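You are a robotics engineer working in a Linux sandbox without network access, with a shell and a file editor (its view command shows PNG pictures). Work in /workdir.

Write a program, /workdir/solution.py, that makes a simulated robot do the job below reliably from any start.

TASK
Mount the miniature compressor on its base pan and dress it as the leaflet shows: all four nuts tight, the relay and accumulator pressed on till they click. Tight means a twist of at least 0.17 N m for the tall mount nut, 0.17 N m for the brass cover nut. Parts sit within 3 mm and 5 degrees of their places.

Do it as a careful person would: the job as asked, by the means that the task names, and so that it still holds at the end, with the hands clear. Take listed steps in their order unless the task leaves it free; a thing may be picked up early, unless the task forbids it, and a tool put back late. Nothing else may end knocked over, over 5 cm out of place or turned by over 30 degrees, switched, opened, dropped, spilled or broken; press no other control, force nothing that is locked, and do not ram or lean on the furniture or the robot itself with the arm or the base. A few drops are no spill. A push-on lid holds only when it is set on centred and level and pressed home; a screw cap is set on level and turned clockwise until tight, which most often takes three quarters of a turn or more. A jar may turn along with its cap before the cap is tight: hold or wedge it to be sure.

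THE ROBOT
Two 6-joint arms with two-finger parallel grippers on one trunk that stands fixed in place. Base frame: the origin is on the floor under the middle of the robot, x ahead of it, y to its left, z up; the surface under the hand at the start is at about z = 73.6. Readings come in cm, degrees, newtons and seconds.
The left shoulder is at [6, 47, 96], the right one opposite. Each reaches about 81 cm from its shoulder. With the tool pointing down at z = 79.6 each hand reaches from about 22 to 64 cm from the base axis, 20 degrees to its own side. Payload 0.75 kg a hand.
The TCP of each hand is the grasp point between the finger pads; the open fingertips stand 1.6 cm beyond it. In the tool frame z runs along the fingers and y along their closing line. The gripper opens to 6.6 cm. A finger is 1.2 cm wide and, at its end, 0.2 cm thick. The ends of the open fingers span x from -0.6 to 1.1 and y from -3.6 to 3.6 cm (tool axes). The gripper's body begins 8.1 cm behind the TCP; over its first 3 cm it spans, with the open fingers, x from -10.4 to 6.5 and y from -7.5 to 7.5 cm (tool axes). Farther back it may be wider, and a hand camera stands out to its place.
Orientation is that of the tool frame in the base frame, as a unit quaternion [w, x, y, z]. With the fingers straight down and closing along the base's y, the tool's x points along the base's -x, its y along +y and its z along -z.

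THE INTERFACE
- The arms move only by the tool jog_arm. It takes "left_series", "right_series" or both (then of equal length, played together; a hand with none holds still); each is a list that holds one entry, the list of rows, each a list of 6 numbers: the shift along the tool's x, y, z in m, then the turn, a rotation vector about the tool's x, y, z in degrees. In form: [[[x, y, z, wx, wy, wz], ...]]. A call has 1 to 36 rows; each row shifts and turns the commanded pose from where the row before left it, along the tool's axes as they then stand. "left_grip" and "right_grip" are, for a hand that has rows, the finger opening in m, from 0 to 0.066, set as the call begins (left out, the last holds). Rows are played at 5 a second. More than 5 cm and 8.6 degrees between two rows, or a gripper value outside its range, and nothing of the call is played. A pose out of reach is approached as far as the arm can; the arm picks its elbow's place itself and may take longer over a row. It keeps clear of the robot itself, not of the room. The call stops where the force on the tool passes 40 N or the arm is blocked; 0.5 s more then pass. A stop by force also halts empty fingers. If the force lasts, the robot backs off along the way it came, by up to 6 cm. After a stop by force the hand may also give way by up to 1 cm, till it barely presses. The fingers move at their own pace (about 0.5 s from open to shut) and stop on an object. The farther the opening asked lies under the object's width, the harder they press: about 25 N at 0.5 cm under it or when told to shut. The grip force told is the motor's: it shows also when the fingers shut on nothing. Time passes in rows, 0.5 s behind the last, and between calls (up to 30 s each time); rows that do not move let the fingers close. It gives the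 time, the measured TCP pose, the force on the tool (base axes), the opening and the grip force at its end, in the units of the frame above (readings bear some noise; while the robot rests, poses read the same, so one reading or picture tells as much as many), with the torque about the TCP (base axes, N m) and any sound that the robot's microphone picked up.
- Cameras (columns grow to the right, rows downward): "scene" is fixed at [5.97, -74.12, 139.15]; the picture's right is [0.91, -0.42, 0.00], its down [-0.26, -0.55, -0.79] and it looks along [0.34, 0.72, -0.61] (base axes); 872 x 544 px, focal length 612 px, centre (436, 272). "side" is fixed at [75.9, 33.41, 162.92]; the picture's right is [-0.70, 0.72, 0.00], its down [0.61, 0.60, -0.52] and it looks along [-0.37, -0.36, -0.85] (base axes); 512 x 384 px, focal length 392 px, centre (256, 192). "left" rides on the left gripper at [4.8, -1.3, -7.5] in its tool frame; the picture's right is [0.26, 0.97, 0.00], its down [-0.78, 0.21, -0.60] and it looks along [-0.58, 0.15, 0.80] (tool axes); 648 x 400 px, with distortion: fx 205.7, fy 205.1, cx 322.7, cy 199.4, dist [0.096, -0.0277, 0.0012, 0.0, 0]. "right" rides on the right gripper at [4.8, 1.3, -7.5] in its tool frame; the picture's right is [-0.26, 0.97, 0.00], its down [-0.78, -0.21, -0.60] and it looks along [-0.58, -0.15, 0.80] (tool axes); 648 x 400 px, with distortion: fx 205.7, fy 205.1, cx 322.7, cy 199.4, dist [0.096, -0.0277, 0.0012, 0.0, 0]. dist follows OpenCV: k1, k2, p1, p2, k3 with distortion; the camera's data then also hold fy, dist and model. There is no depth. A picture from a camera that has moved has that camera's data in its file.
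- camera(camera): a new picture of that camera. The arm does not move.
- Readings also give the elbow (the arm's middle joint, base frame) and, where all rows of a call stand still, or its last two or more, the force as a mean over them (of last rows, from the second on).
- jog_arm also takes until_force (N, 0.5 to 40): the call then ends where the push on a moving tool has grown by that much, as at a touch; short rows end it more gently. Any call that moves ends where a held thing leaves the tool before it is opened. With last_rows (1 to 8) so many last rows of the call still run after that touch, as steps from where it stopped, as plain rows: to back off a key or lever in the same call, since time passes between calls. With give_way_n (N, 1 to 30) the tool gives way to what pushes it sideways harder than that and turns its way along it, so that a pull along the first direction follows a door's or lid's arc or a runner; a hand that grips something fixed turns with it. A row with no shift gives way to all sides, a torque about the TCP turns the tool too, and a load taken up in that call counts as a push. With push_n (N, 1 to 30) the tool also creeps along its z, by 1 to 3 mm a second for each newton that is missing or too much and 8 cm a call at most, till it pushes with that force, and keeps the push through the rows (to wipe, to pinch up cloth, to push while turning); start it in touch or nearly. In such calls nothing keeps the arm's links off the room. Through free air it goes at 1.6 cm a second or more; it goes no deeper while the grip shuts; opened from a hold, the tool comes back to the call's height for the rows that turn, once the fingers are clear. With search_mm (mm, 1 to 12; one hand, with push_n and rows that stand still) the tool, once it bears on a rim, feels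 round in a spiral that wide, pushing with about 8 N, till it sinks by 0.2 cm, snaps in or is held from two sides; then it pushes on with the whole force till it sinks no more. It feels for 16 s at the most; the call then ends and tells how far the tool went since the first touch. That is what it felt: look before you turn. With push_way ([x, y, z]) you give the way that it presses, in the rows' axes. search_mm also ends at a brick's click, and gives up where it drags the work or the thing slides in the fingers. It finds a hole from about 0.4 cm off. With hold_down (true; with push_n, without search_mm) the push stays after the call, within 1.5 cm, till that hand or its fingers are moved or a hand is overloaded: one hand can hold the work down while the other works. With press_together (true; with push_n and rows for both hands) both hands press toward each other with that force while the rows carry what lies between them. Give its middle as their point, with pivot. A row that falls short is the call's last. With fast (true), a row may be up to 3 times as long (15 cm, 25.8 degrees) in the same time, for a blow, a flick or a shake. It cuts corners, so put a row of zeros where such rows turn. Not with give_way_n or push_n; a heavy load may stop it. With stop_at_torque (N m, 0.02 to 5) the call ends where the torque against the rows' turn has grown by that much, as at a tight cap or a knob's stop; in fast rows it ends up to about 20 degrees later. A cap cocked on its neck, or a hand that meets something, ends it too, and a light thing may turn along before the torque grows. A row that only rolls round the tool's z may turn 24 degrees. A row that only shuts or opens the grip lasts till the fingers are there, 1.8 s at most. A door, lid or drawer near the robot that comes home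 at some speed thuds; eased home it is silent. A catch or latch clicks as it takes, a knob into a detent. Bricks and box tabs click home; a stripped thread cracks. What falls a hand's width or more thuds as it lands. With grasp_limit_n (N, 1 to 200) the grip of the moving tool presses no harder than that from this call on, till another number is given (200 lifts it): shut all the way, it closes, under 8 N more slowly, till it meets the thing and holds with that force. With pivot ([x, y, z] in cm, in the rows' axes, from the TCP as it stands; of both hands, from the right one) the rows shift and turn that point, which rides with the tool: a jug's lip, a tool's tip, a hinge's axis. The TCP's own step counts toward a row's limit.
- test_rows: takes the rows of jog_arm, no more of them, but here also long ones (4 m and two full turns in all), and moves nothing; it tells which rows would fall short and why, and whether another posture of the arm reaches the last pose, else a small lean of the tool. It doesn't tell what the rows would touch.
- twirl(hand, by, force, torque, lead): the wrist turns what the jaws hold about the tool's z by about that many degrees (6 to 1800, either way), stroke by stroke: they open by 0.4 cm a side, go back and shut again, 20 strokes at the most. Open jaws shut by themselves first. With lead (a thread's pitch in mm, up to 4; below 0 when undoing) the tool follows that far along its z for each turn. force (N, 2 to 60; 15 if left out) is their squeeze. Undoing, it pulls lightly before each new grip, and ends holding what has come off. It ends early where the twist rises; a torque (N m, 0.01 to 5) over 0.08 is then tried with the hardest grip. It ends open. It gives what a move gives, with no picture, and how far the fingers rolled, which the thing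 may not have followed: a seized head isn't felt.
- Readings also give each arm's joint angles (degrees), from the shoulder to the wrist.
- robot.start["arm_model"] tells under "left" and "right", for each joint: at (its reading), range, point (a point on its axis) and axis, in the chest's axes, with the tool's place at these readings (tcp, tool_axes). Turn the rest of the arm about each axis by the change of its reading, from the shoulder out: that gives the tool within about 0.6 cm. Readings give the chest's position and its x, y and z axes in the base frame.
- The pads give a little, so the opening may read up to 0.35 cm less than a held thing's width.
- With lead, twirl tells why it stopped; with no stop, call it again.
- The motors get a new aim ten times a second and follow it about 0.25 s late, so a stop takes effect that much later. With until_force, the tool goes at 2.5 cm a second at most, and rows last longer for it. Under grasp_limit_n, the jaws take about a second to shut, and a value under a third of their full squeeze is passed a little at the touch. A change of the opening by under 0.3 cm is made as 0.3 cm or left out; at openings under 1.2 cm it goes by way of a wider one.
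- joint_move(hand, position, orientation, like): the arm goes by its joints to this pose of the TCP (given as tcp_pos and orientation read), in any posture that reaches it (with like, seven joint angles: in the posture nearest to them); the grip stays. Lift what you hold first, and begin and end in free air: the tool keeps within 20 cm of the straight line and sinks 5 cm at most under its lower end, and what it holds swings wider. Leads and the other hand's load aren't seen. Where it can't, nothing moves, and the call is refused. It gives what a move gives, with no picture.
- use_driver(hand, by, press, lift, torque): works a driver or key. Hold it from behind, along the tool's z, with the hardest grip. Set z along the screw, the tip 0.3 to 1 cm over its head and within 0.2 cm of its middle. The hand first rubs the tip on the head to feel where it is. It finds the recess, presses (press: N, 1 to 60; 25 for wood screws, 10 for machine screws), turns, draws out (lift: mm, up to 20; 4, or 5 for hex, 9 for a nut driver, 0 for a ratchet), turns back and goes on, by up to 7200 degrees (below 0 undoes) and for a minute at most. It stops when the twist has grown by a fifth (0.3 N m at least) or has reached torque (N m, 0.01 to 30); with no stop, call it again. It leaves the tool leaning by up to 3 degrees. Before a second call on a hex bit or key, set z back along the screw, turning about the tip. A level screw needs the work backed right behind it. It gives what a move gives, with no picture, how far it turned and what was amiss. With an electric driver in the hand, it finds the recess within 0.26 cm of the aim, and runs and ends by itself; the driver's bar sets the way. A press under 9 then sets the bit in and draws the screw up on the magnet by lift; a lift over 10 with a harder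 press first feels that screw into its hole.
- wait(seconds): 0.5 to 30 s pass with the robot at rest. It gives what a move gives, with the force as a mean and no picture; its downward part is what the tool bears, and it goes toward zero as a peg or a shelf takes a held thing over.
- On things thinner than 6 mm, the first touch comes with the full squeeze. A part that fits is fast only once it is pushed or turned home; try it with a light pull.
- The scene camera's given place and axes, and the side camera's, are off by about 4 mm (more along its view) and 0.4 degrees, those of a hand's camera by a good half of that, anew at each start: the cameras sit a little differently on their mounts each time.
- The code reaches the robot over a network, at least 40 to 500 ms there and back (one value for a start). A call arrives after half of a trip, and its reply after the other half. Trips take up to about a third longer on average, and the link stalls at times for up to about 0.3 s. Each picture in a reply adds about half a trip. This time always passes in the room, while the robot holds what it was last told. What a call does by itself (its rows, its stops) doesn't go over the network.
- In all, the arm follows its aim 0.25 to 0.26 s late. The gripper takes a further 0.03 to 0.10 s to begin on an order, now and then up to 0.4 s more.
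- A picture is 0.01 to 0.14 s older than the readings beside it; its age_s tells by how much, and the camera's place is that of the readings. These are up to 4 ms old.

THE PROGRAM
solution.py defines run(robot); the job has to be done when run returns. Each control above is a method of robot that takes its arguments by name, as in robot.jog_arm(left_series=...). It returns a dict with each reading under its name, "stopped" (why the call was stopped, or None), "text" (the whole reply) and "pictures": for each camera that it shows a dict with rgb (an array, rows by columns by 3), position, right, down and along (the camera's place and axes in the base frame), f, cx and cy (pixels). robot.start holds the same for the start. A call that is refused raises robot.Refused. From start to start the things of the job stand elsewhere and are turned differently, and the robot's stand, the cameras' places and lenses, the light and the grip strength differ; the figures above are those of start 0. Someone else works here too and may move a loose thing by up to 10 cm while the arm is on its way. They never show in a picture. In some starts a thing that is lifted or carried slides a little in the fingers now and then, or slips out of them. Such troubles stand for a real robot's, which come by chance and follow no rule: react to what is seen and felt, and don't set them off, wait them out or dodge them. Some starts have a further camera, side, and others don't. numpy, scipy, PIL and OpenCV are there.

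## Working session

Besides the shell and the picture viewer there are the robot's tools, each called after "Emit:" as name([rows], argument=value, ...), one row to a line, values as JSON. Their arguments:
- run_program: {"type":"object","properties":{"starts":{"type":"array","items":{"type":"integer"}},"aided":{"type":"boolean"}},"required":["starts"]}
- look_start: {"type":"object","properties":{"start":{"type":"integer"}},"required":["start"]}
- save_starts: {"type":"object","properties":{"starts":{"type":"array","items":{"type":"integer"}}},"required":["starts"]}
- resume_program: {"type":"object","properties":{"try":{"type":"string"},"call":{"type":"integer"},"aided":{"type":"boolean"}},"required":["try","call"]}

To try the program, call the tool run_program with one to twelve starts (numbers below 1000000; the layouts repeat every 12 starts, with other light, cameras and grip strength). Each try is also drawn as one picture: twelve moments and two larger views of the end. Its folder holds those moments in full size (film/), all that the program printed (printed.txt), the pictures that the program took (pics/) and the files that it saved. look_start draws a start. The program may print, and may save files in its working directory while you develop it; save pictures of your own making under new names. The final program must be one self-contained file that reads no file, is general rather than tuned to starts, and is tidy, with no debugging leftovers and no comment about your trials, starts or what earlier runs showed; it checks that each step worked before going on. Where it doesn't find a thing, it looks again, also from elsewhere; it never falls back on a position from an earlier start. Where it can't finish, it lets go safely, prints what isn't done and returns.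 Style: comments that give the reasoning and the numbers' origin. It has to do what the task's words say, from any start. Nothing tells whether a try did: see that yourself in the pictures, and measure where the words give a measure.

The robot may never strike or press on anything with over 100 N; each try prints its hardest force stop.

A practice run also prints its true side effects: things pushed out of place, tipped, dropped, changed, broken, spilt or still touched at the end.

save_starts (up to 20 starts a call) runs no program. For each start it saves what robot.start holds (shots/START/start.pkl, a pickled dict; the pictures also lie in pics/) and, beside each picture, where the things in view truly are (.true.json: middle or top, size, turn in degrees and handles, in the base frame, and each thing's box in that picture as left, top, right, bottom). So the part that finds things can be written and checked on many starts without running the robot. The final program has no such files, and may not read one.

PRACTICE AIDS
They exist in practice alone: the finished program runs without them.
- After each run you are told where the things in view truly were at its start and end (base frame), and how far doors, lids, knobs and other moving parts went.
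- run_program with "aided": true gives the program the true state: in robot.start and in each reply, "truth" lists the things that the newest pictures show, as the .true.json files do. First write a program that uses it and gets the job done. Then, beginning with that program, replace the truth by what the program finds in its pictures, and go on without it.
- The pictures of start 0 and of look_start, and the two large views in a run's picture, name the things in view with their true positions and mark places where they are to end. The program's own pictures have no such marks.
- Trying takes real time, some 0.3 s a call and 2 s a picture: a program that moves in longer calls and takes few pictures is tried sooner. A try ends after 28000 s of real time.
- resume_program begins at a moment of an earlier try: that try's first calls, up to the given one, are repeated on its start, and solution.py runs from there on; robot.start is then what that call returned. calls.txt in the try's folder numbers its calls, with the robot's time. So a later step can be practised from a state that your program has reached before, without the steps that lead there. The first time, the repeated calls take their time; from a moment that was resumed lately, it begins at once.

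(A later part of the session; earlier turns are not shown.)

View /workdir/v/a.png

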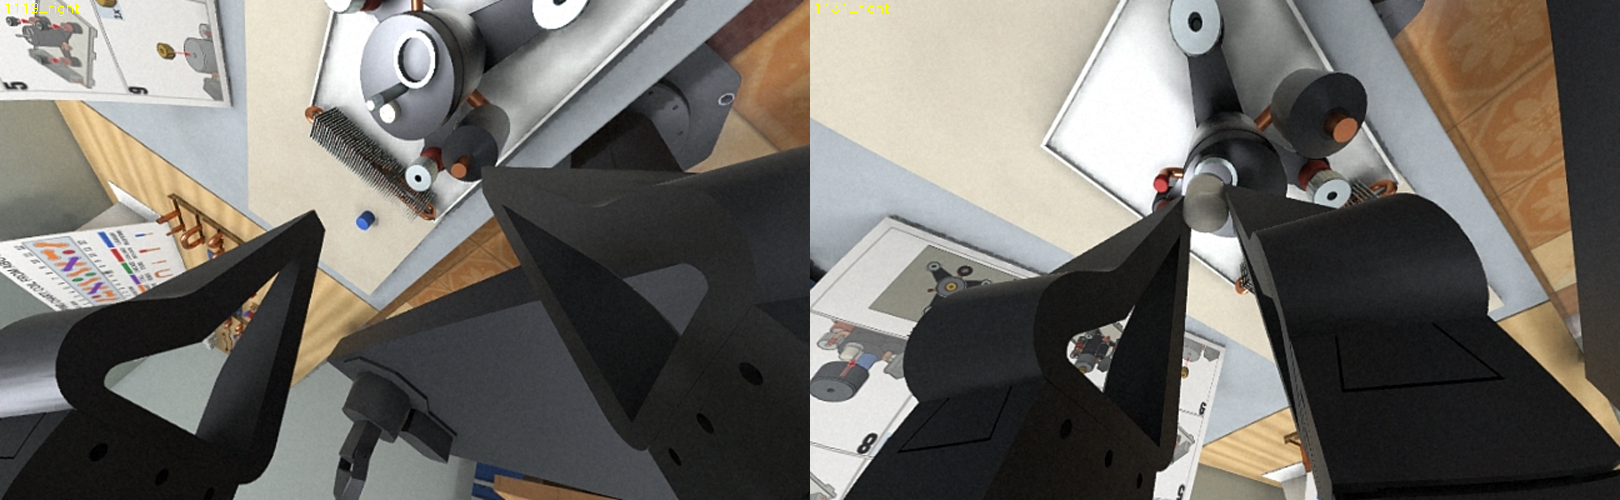

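```bash
cd /workdir && ls && wc -l src/* && cat src/10_geometry.py src/20_gripper.py src/30_arm.py
```

```text
dev
lg
lq
mk
mont.py
mx
pics
rep.py
runs
shots
showtrue.py
sm
snaps.py
solution.py
src
src_026
start0
v
   162 src/10_geometry.py
    71 src/20_gripper.py
   263 src/30_arm.py
   183 src/40_views.py
   189 src/50_shapes.py
   149 src/55_fitting.py
   153 src/60_room.py
   230 src/65_finding.py
   359 src/70_hands.py
   467 src/80_assembly.py
  2226 total
import functools
import itertools
import math
import re

import cv2
import numpy as np
from scipy import ndimage, spatial

HANDS = ("left", "right")
OTHER = {"left": "right", "right": "left"}
UP = np.array([0.0, 0.0, 1.0])


class Trouble(Exception):
    """A step did not work out; the caller looks again and retries, or gives the job up."""


# ---------------------------------------------------------------------------------------------
# Rigid geometry. Lengths are cm, angles degrees, poses 4 x 4 matrices in the base frame.
# ---------------------------------------------------------------------------------------------

def rot_x(deg):
    c, s = math.cos(math.radians(deg)), math.sin(math.radians(deg))
    return np.array([[1, 0, 0], [0, c, -s], [0, s, c]])


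def rot_y(deg):
    c, s = math.cos(math.radians(deg)), math.sin(math.radians(deg))
    return np.array([[c, 0, s], [0, 1, 0], [-s, 0, c]])


def rot_z(deg):
    c, s = math.cos(math.radians(deg)), math.sin(math.radians(deg))
    return np.array([[c, -s, 0], [s, c, 0], [0, 0, 1]])


def rot(vector):
    """The rotation matrix of a rotation vector."""
    return cv2.Rodrigues(np.radians(np.asarray(vector, float)))[0]


def rotvec(R):
    """The rotation vector of a rotation matrix."""
    v = np.array([R[2, 1] - R[1, 2], R[0, 2] - R[2, 0], R[1, 0] - R[0, 1]]) / 2
    sine, cosine = norm(v), (R[0, 0] + R[1, 1] + R[2, 2] - 1) / 2
    if sine < 1e-9:
        return np.degrees(v if cosine > 0 else cv2.Rodrigues(np.array(R[:3, :3]))[0].ravel())
    return v * (math.degrees(math.atan2(sine, cosine)) / sine)


def pose(R=None, p=(0, 0, 0)):
    T = np.eye(4)
    if R is not None:
        T[:3, :3] = R
    T[:3, 3] = p
    return T


def inverse(T):
    return pose(T[:3, :3].T, -T[:3, :3].T @ T[:3, 3])


def apply(T, points):
    return np.asarray(points, float) @ T[:3, :3].T + T[:3, 3]


def shifted(T, by):
    return pose(T[:3, :3], T[:3, 3] + by)


def between(A, B, t):
    """The pose a share t of the way from A to B."""
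    turn = rotvec(A[:3, :3].T @ B[:3, :3])
    return pose(A[:3, :3] @ rot(turn * t), A[:3, 3] + t * (B[:3, 3] - A[:3, 3]))


def norm(v):
    return math.sqrt(float(np.dot(v, v)))


def unit(v):
    v = np.asarray(v, float)
    return v / np.maximum(np.linalg.norm(v, axis=-1, keepdims=True), 1e-12)


def angle(a, b):
    return math.degrees(math.acos(np.clip(np.dot(unit(a), unit(b)), -1, 1)))


def wrap(deg):
    return (deg + 180) % 360 - 180


def heading(v):
    return math.degrees(math.atan2(v[1], v[0]))


def swing(a, b):
    """The least rotation that takes direction a to direction b."""
    axis = np.cross(a, b)
    if norm(axis) < 1e-9:
        axis = np.cross(a, [1, 0, 0] if abs(a[0]) < 0.9 else [0, 1, 0])
    return rot(unit(axis) * angle(a, b))


# ---------------------------------------------------------------------------------------------
# Kinematics. The link lengths and joint ranges are those of robot.start["arm_model"]; the
# third of its seven joints is fixed and left out here.
# ---------------------------------------------------------------------------------------------

MIRROR = {"left": -1.0, "right": 1.0}
UPPER_ARM = np.array([5.955, 0.0, 30.0])
FOREARM = 30.0
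WRIST_TO_TCP = 19.97
# A few degrees inside the ranges; the elbow is straight at 11 degrees and is kept bent.
JOINT_LOW = np.array([-170.0, -100.0, 22.0, -170.0, -100.0, -168.0])
JOINT_HIGH = np.array([170.0, 68.5, 165.0, 170.0, 122.0, 168.0])


class Chain:
    """Forward and inverse kinematics of one arm, whose three wrist axes meet in a point."""

    def __init__(self, hand, shoulder):
        self.sign, self.shoulder = MIRROR[hand], np.asarray(shoulder, float)

    def links(self, q):
        """The elbow, the wrist and the tool pose at the joint angles q."""
        R = rot_z(self.sign * q[0]) @ rot_y(q[1])
        elbow = self.shoulder + R @ UPPER_ARM
        R = R @ rot_y(q[2])
        wrist = elbow + FOREARM * R[:, 2]
        R = R @ rot_z(self.sign * q[3]) @ rot_y(q[4]) @ rot_z(self.sign * q[5])
        return elbow, wrist, pose(R, wrist + WRIST_TO_TCP * R[:, 2])

    def forward(self, q):
        return self.links(q)[2]

    def solve(self, T, flipped=False, strict=True):
        """The joint angles for a tool pose, with the wrist bent one way or (flipped) the
        other. None where it is out of reach, unless strict is off."""
        w = T[:3, 3] - WRIST_TO_TCP * T[:3, 2] - self.shoulder
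        upper, crank = norm(UPPER_ARM), math.degrees(math.atan2(UPPER_ARM[0], UPPER_ARM[2]))
        cosine = (np.dot(w, w) - upper ** 2 - FOREARM ** 2) / (2 * upper * FOREARM)
        if abs(cosine) > 1 and strict:
            return None
        bend = math.acos(max(-1.0, min(1.0, cosine)))
        waist = heading(w)
        shoulder = math.degrees(math.atan2(math.hypot(w[0], w[1]), w[2])
                                - math.atan2(FOREARM * math.sin(bend), upper + FOREARM * math.cos(bend))) - crank
        elbow = math.degrees(bend) + crank
        M = (rot_z(waist) @ rot_y(shoulder + elbow)).T @ T[:3, :3]
        pitch = math.degrees(math.acos(max(-1.0, min(1.0, M[2, 2]))))
        twist, roll = heading(M[:2, 2]), heading((-M[2, 0], M[2, 1]))
        if flipped:
            twist, pitch, roll = wrap(twist + 180), -pitch, wrap(roll + 180)
        q = np.array([self.sign * waist, shoulder, elbow, self.sign * twist, pitch, self.sign * roll])
        if strict and not ((q >= JOINT_LOW).all() and (q <= JOINT_HIGH).all()):
            return None
        return q


# ---------------------------------------------------------------------------------------------
# Convex bodies, and the gripper as a set of them.
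# ---------------------------------------------------------------------------------------------

class Solid:
    """A convex body: its corners, and its faces as rows (outward normal, offset)."""

    def __init__(self, corners, faces=None):
        self.corners = np.asarray(corners, float)
        if faces is None:
            faces = np.unique(spatial.ConvexHull(self.corners).equations.round(4), axis=0)
        self.faces = faces

    def middle(self):
        return self.corners.mean(0)

    def radius(self):
        return np.linalg.norm(self.corners - self.middle, axis=1).max()

    def at(self, T):
        return Solid(apply(T, self.corners), self.faces @ inverse(T))


def slab(xs, ys, zs):
    return list(itertools.product(xs, ys, zs))


def ring(radius, z, count=12, centre=(0, 0)):
    a = np.arange(count) * (2 * math.pi / count)
    return np.column_stack([centre[0] + radius * np.cos(a), centre[1] + radius * np.sin(a), np.full(count, z)])


def stacked(solids):
    """The faces of several solids in one array, and the row at which each solid begins."""
    return np.vstack([s.faces for s in solids]), np.cumsum([0] + [len(s.faces) for s in solids[:-1]])


def distances(solids, points):
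    """For each solid, about how far the nearest of the points is from it."""
    faces, firsts = stacked(solids)
    return np.maximum.reduceat(faces[:, :3] @ points.T + faces[:, 3:], firsts).min(1, initial=20)


FULLY_OPEN = 6.6
FINGERTIP = 1.6
PAD = np.array([0.32, 0.0, 1.15])    # where the fingers take hold, in the tool frame


@functools.lru_cache(maxsize=None)
def gripper_solids(opening_mm):
    """The gripper in the tool frame, fingers first. The sizes are the robot's data, filled in
    from pictures of one hand taken by the other."""
    solids = []
    for side in (-1, 1):
        def across(*ys):
            return [side * (opening_mm / 20 + y) for y in ys]
        solids.append(Solid(slab((-0.2, 0.85), across(0, 0.2), [FINGERTIP])
                            + slab((-2.75, 2.85), across(0.5, 3.05), (-4.8, -7.3))))
    solids.append(Solid(slab((-4.0, 3.3), (-7.5, 7.5), (-7.3, -11))))      # slide
    solids.append(Solid(slab((3.3, 6.5), (-2.3, 2.3), (-7.1, -10))))       # hand camera
    solids.append(Solid(slab((-12.0, -4.0), (-2.4, 2.4), (-9.6, -15))))    # bracket opposite it
    solids.append(Solid(np.vstack([ring(4.2, -10, 8), ring(4.2, -23, 8)])))  # wrist
    return solids


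def gripper(opening):
    return gripper_solids(round(10 * opening))


# ---------------------------------------------------------------------------------------------
# One arm: its readings, their calibration, and moves that allow for its soft joints.
# ---------------------------------------------------------------------------------------------

# The unknown errors of an arm, with the spread to be expected of each: joint zeros, sag of four
# joints under gravity, the base's shift and lean, the hand camera's turn and shift on its mount.
ERROR_SPREAD = np.array([3.0] * 6 + [0.3] * 4 + [0.3] * 3 + [0.2] * 2 + [0.25] * 3 + [0.3] * 3)
# Measured on the arms in free air: a joint's command leads its reading by its gravity load times
# the first figure, and by the second (friction) in the way it last moved.
GRAVITY_LEAD = np.array([0.0, -1.16, -0.5, -0.4, -0.2, 0.0])
FRICTION_LEAD = np.array([0.08, 0.88, 0.42, 0.12, 0.24, 0.12])
# N m per radian, from how the force readings grow with a joint's lag.
STIFFNESS = np.array([63.0, 260.0, 270.0, 80.0, 100.0, 9.0])
# A row may be 5 cm and 8.6 degrees long, a pure roll 24 degrees.
ROW_SHIFT, ROW_TURN, ROW_ROLL = 4.5, 8.2, 23.0
FULL_GRIP = 200    # the value that lifts the limit on the grip


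def gravity_loads(q):
    """The share of its greatest gravity load that each joint bears."""
    upper, fore, twist, pitch = np.radians([q[1] + 11, q[1] + q[2], q[3], q[4]])
    return np.array([0, 0.6 * (math.sin(upper) + math.sin(fore)), math.sin(fore),
                     -math.sin(pitch) * math.sin(fore) * math.sin(twist),
                     math.cos(pitch) * math.sin(fore) * math.cos(twist) + math.sin(pitch) * math.cos(fore), 0])


def row_count(A, B, shift=ROW_SHIFT, turn=ROW_TURN):
    D = inverse(A) @ B
    return max(1, math.ceil(norm(D[:3, 3]) / shift), math.ceil(norm(rotvec(D)) / turn))


def eased(count):
    """Shares of a way for count full rows, with shorter ones at the ends so that nothing swings."""
    steps = np.array([0.5] + [1.0] * (count - 1) + [0.4, 0.1])
    return np.cumsum(steps) / steps.sum()


class Arm:
    def __init__(self, robot, hand):
        self.robot, self.hand = robot, hand
        self.chain = Chain(hand, [6, -47 * MIRROR[hand], 96])
        self.mounts, self.clicks = [], 0
        self.set_errors(np.zeros(len(ERROR_SPREAD)))
        self.note(robot.start)
        self.command = self.q.copy()
        self.command_known = False
        self.way, self.trim = np.zeros(6), np.zeros(6)
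        self.held, self.hold, self.depth_error = None, None, 0.0

    # Readings

    def note(self, reply):
        """The tool's pose is told more finely than the joint angles, so these are taken from it."""
        w, *xyz = reply[self.hand + "_orientation"]
        R = spatial.transform.Rotation.from_quat([*xyz, w]).as_matrix()
        flipped = reply[self.hand + "_joint angles"][5] < 0
        self.q = self.chain.solve(pose(R, reply[self.hand + "_tcp_pos"]), flipped, strict=False)
        self.opening = reply[self.hand + "_gripper_width"]
        self.force = np.array(reply[self.hand + "_force"], float)
        self.moment = np.array(reply[self.hand + "_moment"], float)
        self.clicks += bool(re.search("heard.*(snap|click)", reply["text"]))
        self.stopped = bool(reply["stopped"]) or "out of reach" in reply["text"]

    def set_errors(self, errors):
        self.errors = errors
        shoulder = self.chain.shoulder
        self.base = pose(rot([*errors[13:15], 0]), shoulder + errors[10:13]) @ pose(None, -shoulder)
        self.mount_error = pose(rot(errors[15:18]), errors[18:21])

    def joint_errors(self, q):
        """What the joints truly stand beyond their readings q."""
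        return self.errors[:6] + gravity_loads(q) * [0, *self.errors[6:10], 0]

    def tool_at(self, q):
        return self.base @ self.chain.forward(q + self.joint_errors(q))

    def camera_at(self, q):
        return self.tool_at(q) @ self.mount @ self.mount_error

    @property
    def tool(self):
        return self.tool_at(self.q)

    @property
    def weight(self):
        return self.held.kind.weight if self.held else 0.0

    def joints_for(self, T, strict=True):
        """The readings at which the tool truly stands at T; None where it cannot."""
        q = self.chain.solve(inverse(self.base) @ T, strict=strict)
        return None if q is None else q - self.joint_errors(q - self.errors[:6])

    def jacobian(self, q, point):
        """How a point of the tool shifts (cm) and the tool turns with a degree of each joint."""
        T = self.chain.forward(q)
        moved = [self.chain.forward(q + step) for step in 1e-3 * np.eye(6)]
        return np.array([[*(apply(U, point) - apply(T, point)), *rotvec(U[:3, :3] @ T[:3, :3].T)] for U in moved]).T / 1e-3

    def lead_for(self, q, point, force, moment=(0, 0, 0)):
        """How far the joints' commands must lead for a point of the tool to exert a force."""
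        J = self.jacobian(q, point)
        return np.degrees((np.degrees(J[:3].T @ force) / 100 + J[3:].T @ moment) / STIFFNESS)

    def holding(self, q):
        """The command that holds the arm at the readings q, with what it carries."""
        command = q + GRAVITY_LEAD * gravity_loads(q) + self.trim
        return command + self.lead_for(q, PAD, self.weight * UP) if self.weight else command

    def look(self):
        """A picture from this hand's camera."""
        picture = self.robot.camera(camera=self.hand)["pictures"][self.hand]
        u, _, vt = np.linalg.svd(np.column_stack([picture["right"], picture["down"], picture["along"]]))
        told = pose(u @ vt, picture["position"])
        if len(self.mounts) < 12:
            # Readings are rounded, so the camera's nominal mount is a mean over the first pictures.
            self.mounts.append(inverse(self.chain.forward(self.q)) @ told)
            self.mount = np.mean(self.mounts, axis=0)
        return View(self, picture, told)

    # Moves

    def send(self, rows, opening=None, **options):
        """Play rows, in as many calls as it takes. It ends early where the robot stops a call."""
        if opening is not None:
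            options[self.hand + "_grip"] = min(0.066, max(0.0, opening / 100))
        for first in range(0, len(rows), 36):
            self.note(self.robot.jog_arm(**{self.hand + "_series": [rows[first:first + 36]]}, **options))
            if self.stopped or "push_n" in options:
                stopped = self.stopped
                self.regain_command()
                self.stopped = stopped
                break

    def play(self, commands, **options):
        """Send joint commands as rows."""
        rows, T = [], self.chain.forward(self.command)
        for q in commands:
            start, end = T, self.chain.forward(q)
            count = row_count(start, end)
            for i in range(1, count + 1):
                before, T = T, between(start, end, i / count)
                step = inverse(before) @ T
                rows.append(np.concatenate([step[:3, 3] / 100, rotvec(step)]).round(7).tolist())
        self.command = np.array(commands[-1])
        self.send(rows, **options)

    def roll(self, by, pace=ROW_ROLL, still=0, **options):
        """Turn about the tool's z, clockwise as the wrist sees it, and then keep still for some rows."""
        count = max(1, math.ceil(abs(by) / pace))
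        self.command[5] += by * MIRROR[self.hand]
        self.send([[0.0] * 5 + [float(by / count)]] * count + [[0.0] * 6] * still, **options)

    def restate(self, q):
        """Rows are relative, so they carry any error in the command on; a joint move sets it anew."""
        T = self.chain.forward(q)
        x, y, z, w = spatial.transform.Rotation.from_matrix(T[:3, :3]).as_quat().tolist()
        self.command = np.array(q, float)
        try:
            self.note(self.robot.joint_move(hand=self.hand, position=T[:3, 3].tolist(), orientation=[w, x, y, z],
                                            like=np.insert(q, 2, 0.0).tolist()))
            self.command_known = not self.stopped
        except self.robot.Refused:
            self.command_known = False

    def regain_command(self):
        """Stay put. The robot moves the command by itself at a stop, in a push, and where it leads far."""
        self.way[:] = 0
        self.restate(self.holding(self.q))

    def follow(self, goals, free=True, **options):
        """Pass through these joint readings. Each joint's command leads by what gravity and
        friction take; part of what a move through free air still misses is added to the next."""
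        last, commands = self.q, []
        for q in goals:
            self.way = np.clip(self.way + (q - last) / 0.2, -1, 1)
            last = q
            commands.append(self.holding(q) + FRICTION_LEAD * (1 + self.weight / 10) * self.way)
        self.play(commands, **options)
        if free and not self.stopped:
            if not self.command_known or np.abs(goals[-1] - self.q + self.trim).max() > 1.3:
                log("   WATCHDOG", goals[-1] - self.q, self.trim)
                self.restate(self.command)
            self.trim = np.clip(self.trim + 0.4 * (goals[-1] - self.q), -1.2, 1.2)

    def glide(self, T, pace=1.0, start=None, **options):
        """Go straight to T, by pace cm a row."""
        start = self.tool if start is None else start
        shares = eased(row_count(start, T, pace, min(ROW_TURN, 5 * pace)))
        self.follow([self.joints_for(between(start, T, t), strict=False) for t in shares], **options)

    def lift(self, height):
        """Rise straight up. A load holds the soft joints back, so the aim goes on by what is missing."""
        start, aim = self.tool, 0.0
        while self.miss(start)[2] < height - 0.4 and aim < height + 2.5:
            before, aim = aim, aim + height - self.miss(start)[2]
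            self.glide(shifted(start, aim * UP), 0.5, shifted(start, before * UP), free=False)
            if self.stopped:
                break

    def miss(self, T, point=PAD):
        return apply(self.tool, point) - apply(T, point)

    def nudge(self, shift, point):
        """A small level step, made by waist and wrist alone: shoulder and elbow stick."""
        J = self.jacobian(self.q, point) * np.array([[10, 10, 0, 1, 1, 1]]).T
        change = np.zeros(6)
        change[[0, 3, 4, 5]] = np.linalg.lstsq(J[:, [0, 3, 4, 5]], [*(10 * shift[:2]), 0, 0, 0, 0], rcond=None)[0]
        self.trim += 0.5 * change
        self.play([self.command + change])

    def settle(self, T, point=PAD, within=0.06, within_height=0.2):
        """Correct in free air until the given point of the tool is where T has it. A move
        scatters by 0.7 mm sideways and 2 mm in height, so this takes a few tries. Returns
        whether it came near at least."""
        for _ in range(10):
            miss = self.miss(T, point)
            if self.borne() > 7:
                break
            if abs(miss[2]) > within_height:
                self.glide(T, 0.4)
            elif norm(miss[:2]) > within:
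                self.nudge(-0.9 * miss, point)
            else:
                break
        return norm(self.miss(T, point)) < 0.3 + within_height

    def pause(self, rows=3, **options):
        self.send([[0.0] * 6] * rows, **options)

    def set_opening(self, opening):
        self.pause(4, opening=opening)

    def squeeze(self, force=FULL_GRIP):
        self.pause(4 if force == FULL_GRIP else 6, opening=0.0, grasp_limit_n=force)

    # Moves in touch

    def rest(self, T=None, point=PAD, push=0.0):
        """Aim at T without a lead for friction, so that nothing creeps, and let a point of the tool
        press straight down. Merely aiming lower would also push sideways, as the joints give unevenly."""
        q = self.q if T is None else self.joints_for(T, strict=False)
        goal = self.holding(q) + self.lead_for(q, point, -push * UP)
        self.way[:] = 0
        self.play([self.command + share * (goal - self.command) for share in (0.4, 0.8, 1, 1)])

    def press(self, T, point, push):
        """Press down on what the tool touches, on the plumb line through T."""
        self.rest(shifted(T, self.miss(T, point)[2] * UP), point, push)

    def borne(self):
        """The force with which something bears the tool. Friction alone reads as up to 4 N."""
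        return self.force[2] + self.weight

    def lower(self, T, point, lowest):
        """Sink along the plumb line through T till something bears the tool, or till it has passed
        the lowest height. Returns the height above T."""
        aim = self.miss(T, point)[2]
        while aim > lowest - 0.8 and self.miss(T, point)[2] > lowest and self.borne() < 5.5:
            step = min(0.4, self.miss(T, point)[2] - lowest + 0.15)
            self.follow([self.joints_for(shifted(T, (aim - share * step) * UP), strict=False) for share in (0.4, 0.75, 1)], free=False)
            aim -= step
            log("    lower", aim, self.miss(T, point), self.force)
        return self.miss(T, point)[2]
```

```bash
cd /workdir && cat src/70_hands.py
```

```text
# ---------------------------------------------------------------------------------------------
# Going about the room, looking at things, taking them and setting them down.
# ---------------------------------------------------------------------------------------------

# Joint angles that hold a hand high and to its own side, out of the other's way.
PARK = np.array([-10.0, -15.0, 100.0, 0.0, 95.0, 0.0])
# Joint angles from which a hand's camera overlooks the table from 20 cm or more above it. Every
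# joint varies among them, so that the calibration can tell the joints' errors apart.
OUTLOOKS = np.array([[25, -10, 105, 0, 80, 20], [15, -5, 115, 22, 48, 65], [45, 19, 71, -15, 100, 124],
                     [45, 16, 88, 20, 52, 75], [55, 28, 52, -8, 108, 45], [58, 27, 74, -32, 88, 15],
                     [26, 18, 79, 18, 95, -55], [52, 14, 80, -15, 62, -75], [55, 10, 104, -45, 66, -105],
                     [35, -15, 122, 5, 40, -145]], float)
# The least support of a fit that is believed. A wrong pose seldom gets more from near.
BELIEVED = 0.33


def joint_line(a, b):
    """Rows from one posture to another, at about 15 cm a second."""
    count = math.ceil(np.abs((b - a) / [3.0, 3.0, 4.0, 5.0, 5.0, 7.0]).max())
    return [a + share * (b - a) for share in eased(count)]


class Hands:
    def __init__(self, robot):
        self.robot, self.room = robot, Room()
        self.arms = [Arm(robot, hand) for hand in HANDS]
        self.stock_taken = True    # false once something has fallen or may have been pushed

    def other(self, arm):
        return self.arms[arm is self.arms[0]]

    # Going about

    def way_to(self, arm, goal):
        """Joint readings along the lowest arch to the goal that keeps clear of everything. Low,
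        because a part may slip from the fingers. Its ends may be close to things; the clearance
        has to grow with the distance from them."""
        space = Space(self.room, [arm.held])
        load = [solid.at(arm.hold) for solid in arm.held.shape.solids] if arm.held else []
        ends = [arm.tool, arm.tool_at(goal)]
        gaps = [space.clearance(end, arm.opening, load) for end in ends]

        def clear(q):
            T = arm.tool_at(q)
            needs = [0.7 * gap - 0.1 + 0.2 * norm((T - end)[:2, 3]) + 0.01 * norm(rotvec(inverse(end) @ T))
                     for end, gap in zip(ends, gaps)]
            return space.clearance(T, arm.opening, load) > min(1.5 + arm.weight / 10, *needs)

        def line(a, b):
            return joint_line(a, b) if np.abs(b - a).max() > 0.3 else []

        for lift in (0, 2, 4, 7, 10, 14, 19, 25):
            height = lift + min(end[2, 3] for end in ends)
            up, down = np.clip([arm.joints_for(shifted(end, UP * max(0.0, height - end[2, 3])), strict=False) for end in ends],
                               np.maximum(JOINT_LOW, [-180] * 4 + [15, -180]) - 3, JOINT_HIGH + 3)
            way = line(up, down) + line(down, goal)
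            if all(map(clear, way)):
                return line(arm.q, up) + way or [goal]
        raise Trouble("no free way for the %s hand" % arm.hand)

    def go(self, arm, way, **options):
        arm.follow(way, **options)
        if arm.stopped:
            arm.lift(4)
            self.stock_taken = False
            raise Trouble("the %s hand was stopped on its way" % arm.hand)

    def park(self, arm):
        if np.abs(arm.q - PARK).max() > 5:
            self.go(arm, self.way_to(arm, PARK))

    def travel(self, arm, T):
        self.park(self.other(arm))
        self.go(arm, self.way_to(arm, np.clip(arm.joints_for(T, strict=False), JOINT_LOW - 4, JOINT_HIGH + 3)))

    # Looking

    def survey(self):
        """Pictures of the whole table, from one hand after the other. Both begin and end parked."""
        views = []
        for arm in self.arms:
            for outlook in OUTLOOKS:
                self.go(arm, joint_line(arm.q, outlook) + [outlook] * 2, opening=FULLY_OPEN)
                views.append(arm.look())
            self.go(arm, joint_line(arm.q, PARK))
        return views

    def explore(self):
        """Calibrate the arms and find everything."""
        for arm in self.arms:
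            arm.restate(PARK)
        room, views = Room(), self.survey()
        features = [Features(view) for view in views]
        for gate in (8, 1, 0.4):
            spots = calibrate(self.arms, features, gate)
        room.board = find_board(views, spots)
        room.pan = find_pan(room, views)
        room.clutter = find_clutter(room, spots)
        find_parts(room, views)
        self.room = room

    def take_stock(self):
        """Look over the table again, and find anew whatever is no longer in its place. Returns the views."""
        room = self.room
        for arm in self.arms:
            self.park(arm)
        views = self.survey()
        fit = self.refit(room.pan, views, [1, 1, 0.05, 0.1, 0.1, 3], 1.5)
        room.move(room.pan, (fit if fit.support > BELIEVED else find_pan(room, views)).T)
        for part in room.loose():
            if Fit(part.shape, part.T, nearest_sights(room, part.kind, part.at, views, part)).refine(LOOSE).support < BELIEVED:
                room.parts.remove(part)
        find_parts(room, views)
        self.stock_taken = True
        return views

    def viewpoints(self, arm, centre, distance, subject):
        """(strain, tool pose, line of sight) for poses from which this hand's camera sees centre."""
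        space, options = Space(self.room), []
        screens = [solid.at(thing.T) for thing in self.room.things([subject]) for solid in thing.shape.solids]
        outward = rot_z(heading(centre - arm.chain.shoulder))
        for lean, roll, off_axis in itertools.product((0, 25, 50), range(-135, 136, 45), (5, 30)):
            R = outward @ rot_y(180 - lean) @ rot_z(roll)
            sight = R @ rot_y(-off_axis)[:, 2]
            eye = centre - distance * sight
            tool = pose(R, eye - R @ arm.mount[:3, 3])
            cost = strain(arm, tool)
            if (cost < math.inf and sight[2] < -0.45 and space.clearance(tool, FULLY_OPEN) > 1.5
                    and not (subject and hidden((centre - subject.kind.radius * sight)[None], eye, screens, 0.0)[0])):
                options.append((cost, tool, sight))
        return options

    def look_round(self, centre, subject=None, count=3, distance=15.0, arm=None):
        """Pictures of a place from sides as different as the hand can reach."""
        arm = arm or min(self.arms, key=lambda arm: norm(centre - arm.chain.shoulder))
        for farther in (0, 4, 9, 16):
            options = self.viewpoints(arm, centre, distance + farther, subject)
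            if len(options) >= count + 2:
                break
        chosen = max(itertools.combinations(options[::1 + len(options) // 22], min(count, len(options))),
                     key=lambda group: min((norm(a[2] - b[2]) for a, b in itertools.combinations(group, 2)), default=0)
                     - 0.05 * sum(option[0] for option in group))
        tools, views = [option[1] for option in chosen], []
        while tools:
            tools.sort(key=lambda tool: -np.abs(arm.joints_for(tool) - arm.q).sum())
            self.travel(arm, tools.pop())
            if arm.opening < FULLY_OPEN - 0.3:
                arm.set_opening(FULLY_OPEN)
            views.append(arm.look())
        return views

    def refit(self, thing, views, spread, reach=0.45, axes=np.eye(3)):
        """A thing's fit near where it is thought to be. Other edges may mimic its own, so a fit
        farther off has to be clearly the better one."""
        sights = self.room.sights(views, thing)
        fit = Fit(thing.shape, thing.T, sights).refine(spread, 0.15, axes)
        moved = Fit(thing.shape, thing.T, sights).search(np.minimum(reach, 2 * np.array(spread[:3])), 0.15, axes)
        distance = norm(moved.T[:3, 3] - thing.at)
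        if distance and moved.refine(spread, max(0.15, reach / 4), axes).support > fit.support + 0.07 * distance / reach:
            fit = moved
        log("  refit", thing.kind.name if thing.kind else "pan", (fit.T[:3, 3] - thing.at) @ axes, rotvec(fit.T[:3, :3] @ thing.T[:3, :3].T) @ axes, fit.support, fit.count, snap(fit))
        return fit

    def inspect(self, part):
        """Look at a loose part from near, to know just how it rests. Returns whether it is there."""
        kind, place = part.kind, apply(part.T, part.kind.middle)
        views = self.look_round(place, part, 4, 11.5 + 1.5 * kind.span)
        sights = self.room.sights(views, part)
        if kind is COMPRESSOR:
            fit = fit_compressor(Fit(CORE, part.T, sights).search((0.9, 0.9, 0), 0.3).refine(LOOSE))
        else:
            fit = max(fit_part(self.room, kind, place, 0.9, sights), Fit(part.shape, part.T, sights).refine(LOOSE),
                      key=lambda fit: fit.gain)
        log("INSPECT", kind.name, fit.T[:3, 3], fit.T[:3, 3] - part.at, angle(fit.T[:3, 2], UP), fit.support, fit.gain, snap(fit), keep(self, part, views), truth(self, kind, fit.T[:3, 3]))
        # Chrome mirrors the board and shows few of its edges, so they are counted rather than their share.
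        if fit.gain < 11:
            return False
        # What stands nearly flat stands quite flat.
        flat = self.room.board.axis * np.sign(fit.T[2, 2])
        part.T = pose(swing(fit.T[:3, 2], flat) @ fit.T[:3, :3], fit.T[:3, 3]) if angle(fit.T[:3, 2], flat) < 7 else fit.T
        return True

    def locate(self, kind, part=None):
        """A loose part of a kind, seen from near: the given one, unless it is gone."""
        views, refuted = None, []
        for _ in range(8):
            part = part or min(self.room.loose(kind), key=lambda part: norm(part.at - self.room.pan.at), default=None)
            if part and self.inspect(part):
                return part
            if part:
                self.room.parts.remove(part)
            if not views:
                views = self.take_stock()
            elif part:
                refuted.append(part.at)
                find_parts(self.room, views, refuted)
            else:
                break
            part = None
        raise Trouble("no loose %s was found" % kind.name)

    def has_lost(self, arm):
        arm.pause(6)
        return arm.opening < 0.5

    def check_grip(self, arm):
        # The pads give by 1 to 2 mm.
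        if abs(arm.opening + 0.15 - arm.held.kind.width(arm.hold)) > 0.45:
            raise Trouble("the %s is not in the fingers" % arm.held.kind.name)

    def check_hold(self, arm):
        """See how the part sits in the fingers, since it may slide at any time. Returns the view."""
        self.check_grip(arm)
        part, view = arm.held, arm.look()
        part.T = view.tool @ arm.hold
        fit = self.refit(part, [view], [0.3, 0.05, 0.3, 2, 8, 2], 0.6, view.tool[:3, :3])
        if fit.support < BELIEVED:
            raise Trouble("the %s does not sit in the fingers as it should" % part.kind.name)
        # One picture misjudges the part's distance by up to 2 mm and its tilt by up to 5 degrees.
        # So while nothing has slid, these are kept as the part was taken.
        sight, shift = unit(part.at - view.eye), fit.T[:3, 3] - part.at
        slid = norm(np.cross(shift, sight)) > 0.15 or angle(fit.T[:3, 2], part.axis) > 6
        if not slid:
            arm.depth_error = shift @ sight
        part.T = pose((fit if slid or part.kind is COMPRESSOR else part).T[:3, :3], fit.T[:3, 3] - arm.depth_error * sight)
        arm.hold = inverse(view.tool) @ part.T
        log("  hold", slid, part.at, angle(part.axis, UP), truth(self, part.kind, part.at))
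        return view

    # Taking and setting down

    def close_in(self, arm, tool, standoff):
        """Bring the open fingers round a thing, correcting once half way in."""
        arm.glide(backed_off(tool, 0.55 * standoff), 0.8)
        if arm.settle(backed_off(tool, 0.55 * standoff), within=0.2, within_height=0.4):
            arm.glide(shifted(tool, 0.1 * UP), 0.5)
            if arm.settle(tool, within=0.1, within_height=0.15):
                log("  take miss", arm.miss(tool))
                return
        arm.glide(backed_off(tool, standoff), 0.8)
        raise Trouble("the %s hand does not get to its grip" % arm.hand)

    def take(self, arm, part, stance, hold):
        kind, tool = part.kind, stance.best_tool(arm, hold)[1]
        grip = inverse(part.T) @ tool
        arm.set_opening(opening_for(kind, hold))
        self.travel(arm, backed_off(tool, kind.standoff))
        fit = self.refit(part, [arm.look()], [0.3, 0.3, 0.03, 0.3, 0.3, 2])
        if fit.support < BELIEVED or norm(fit.T[:3, 3] - part.at) > 0.8:
            raise Trouble("the %s is not where it was" % kind.name)
        part.T = fit.T
        self.close_in(arm, part.T @ grip, kind.standoff)
        arm.held, arm.hold, arm.depth_error = part, inverse(arm.tool) @ part.T, 0.0
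        arm.hold[1, 3] = 0.0
        arm.squeeze(8 if kind.rubber else FULL_GRIP)
        arm.lift(2.0)
        self.check_hold(arm)

    def let_go(self, arm, slack=1.4):
        """Open the fingers and draw them back."""
        part, tool = arm.held, arm.tool
        part.T, arm.held = tool @ arm.hold, None
        arm.rest()
        arm.set_opening(min(FULLY_OPEN, arm.opening + 0.15 + slack))
        arm.glide(backed_off(tool, part.kind.standoff), 0.6)

    def set_down(self, arm, stance):
        tool = stance.best_tool(arm, arm.hold, 10)[1]
        if tool is None:
            raise Trouble("the %s has turned in the fingers" % arm.held.kind.name)
        self.travel(arm, shifted(tool, 2.0 * UP))
        arm.glide(shifted(tool, 0.7 * UP), 0.5)
        height = arm.lower(tool, PAD, 0.05 if arm.held.kind.rubber else -0.3)
        log("  set down", height)
        self.let_go(arm)

    def free_spots(self, part):
        """Places with room round them, on the board or on the table by its left end: some that
        both hands reach, and some near each."""
        room, span = self.room, part.kind.span
        own = np.array(slab(np.arange(-12, 12.1, 1.5), np.arange(-33, 48.1, 1.5), [0]))
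        on_board = (np.abs(own[:, :2]) < BOARD_HALF - span - 1).all(1)
        spots = apply(room.board.T, own)
        spots[:, 2] = room.ground(spots)
        points = np.vstack([room.clutter] + [apply(thing.T, thing.shape.skin) for thing in room.things([part, room.board])]
                           + [apply(room.board.T, ring(1.3, 0, 8, HOLDER))])
        free = np.minimum(spatial.cKDTree(points[:, :2]).query(spots[:, :2])[0], room.leeway(spots, room.workplace) + 2) - span
        usable = (free > 2.2) & (on_board | (own[:, 1] > BOARD_HALF[1] + span + 4))
        reaches = np.array([np.linalg.norm((spots - arm.chain.shoulder)[:, :2], axis=1) for arm in self.arms])
        chosen = []
        for reach in (reaches.max(0), *reaches):
            # The arms are handiest from 40 to 54 cm before their shoulders.
            worth = np.where(usable, np.minimum(free, 5.0) + 1.5 * on_board - 0.5 * np.maximum(0, np.abs(reach - 47) - 7), -np.inf)
            for _ in range(3):
                for spot in chosen:
                    worth[np.linalg.norm(spots - spot, axis=1) < 4] = -np.inf
                if worth.max() > -np.inf:
                    chosen.append(spots[worth.argmax()])
        return chosen

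    def stops(self, part, lying):
        """Stances in which a part can be set down on its way. The accumulator cannot stand."""
        kind, space = part.kind, Space(self.room, [part])
        if lying:
            rests = [pose(rot_z(yaw) @ rot_y(90), kind.radius * UP) for yaw in range(0, 360, 45) if kind.radius < 2]
        else:
            rests = [pose(rot_z(yaw), -kind.foot) for yaw in range(0, 360, 30 if kind is COMPRESSOR else 360) if kind is not ACCUMULATOR]
        # The part never lands quite as planned, so more reach is asked than taking it needs.
        return [Stance(kind, pose(self.room.board.T[:3, :3], spot) @ rest, space, self.arms, 3.5, 53)
                for spot in self.free_spots(part) for rest in rests]

    def next_leg(self, part, goals=None):
        """(start, arm, hold, end) of the next move toward one of the goals; without goals, to any
        free spot. None if there is none. A part is laid on its side, where it may roll, only if nothing else will do."""
        start = Stance(part.kind, part.T, Space(self.room, [part]), self.arms)
        stops = []
        for lying in (False, True):
            stops += self.stops(part, lying)
            leg = cheapest_route(start, goals or stops, stops)
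            if leg:
                log("LEG", part.kind.name, part.at, leg[0].hand, leg[1][:3, 2], "goal" if leg[2] in (goals or ()) else "stop", leg[2].T[:3, 3], leg[2].T[:3, 2], "cpu", time.process_time())
                return (start, *leg)
        return None

    def put_aside(self, part):
        leg = self.next_leg(part)
        if not leg:
            return self.make_room(part)
        start, arm, hold, stop = leg
        self.take(arm, part, start, hold)
        self.set_down(arm, stop)

    def make_room(self, part):
        """Move away the nearest neighbour of a part that the fingers cannot get at."""
        for other in sorted(self.room.loose(), key=lambda other: norm(other.at - part.at) - other.kind.span):
            if other is not part and norm(other.at - part.at) < other.kind.span + part.kind.span + 5 and self.next_leg(other):
                return self.put_aside(self.locate(other.kind, other))
        raise Trouble("the fingers cannot get at the %s" % part.kind.name)

    def empty_hand(self, arm):
        """After trouble: put down what the hand still holds."""
        part = arm.held
        if part and self.has_lost(arm):
            self.room.parts.remove(part)
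            arm.held, self.stock_taken = None, False
            arm.lift(part.kind.standoff)
        elif part:
            for lying in (False, True):
                costs = {stop: stop.best_tool(arm, arm.hold, 10)[0] for stop in self.stops(part, lying)}
                if min(costs.values(), default=math.inf) < math.inf:
                    return self.set_down(arm, min(costs, key=costs.get))
            # It cannot rest as it is held, so it is let go just above the board and found again.
            spot = min(self.free_spots(part), key=lambda spot: abs(norm(spot - arm.chain.shoulder) - 52))
            tool = pose(rot_z(heading(spot - arm.chain.shoulder)) @ rot_y(180), spot + 2 * UP)
            self.travel(arm, shifted(tool, (part.kind.span + 3) * UP))
            arm.lower(tool, PAD, -0.4)
            self.let_go(arm)
```

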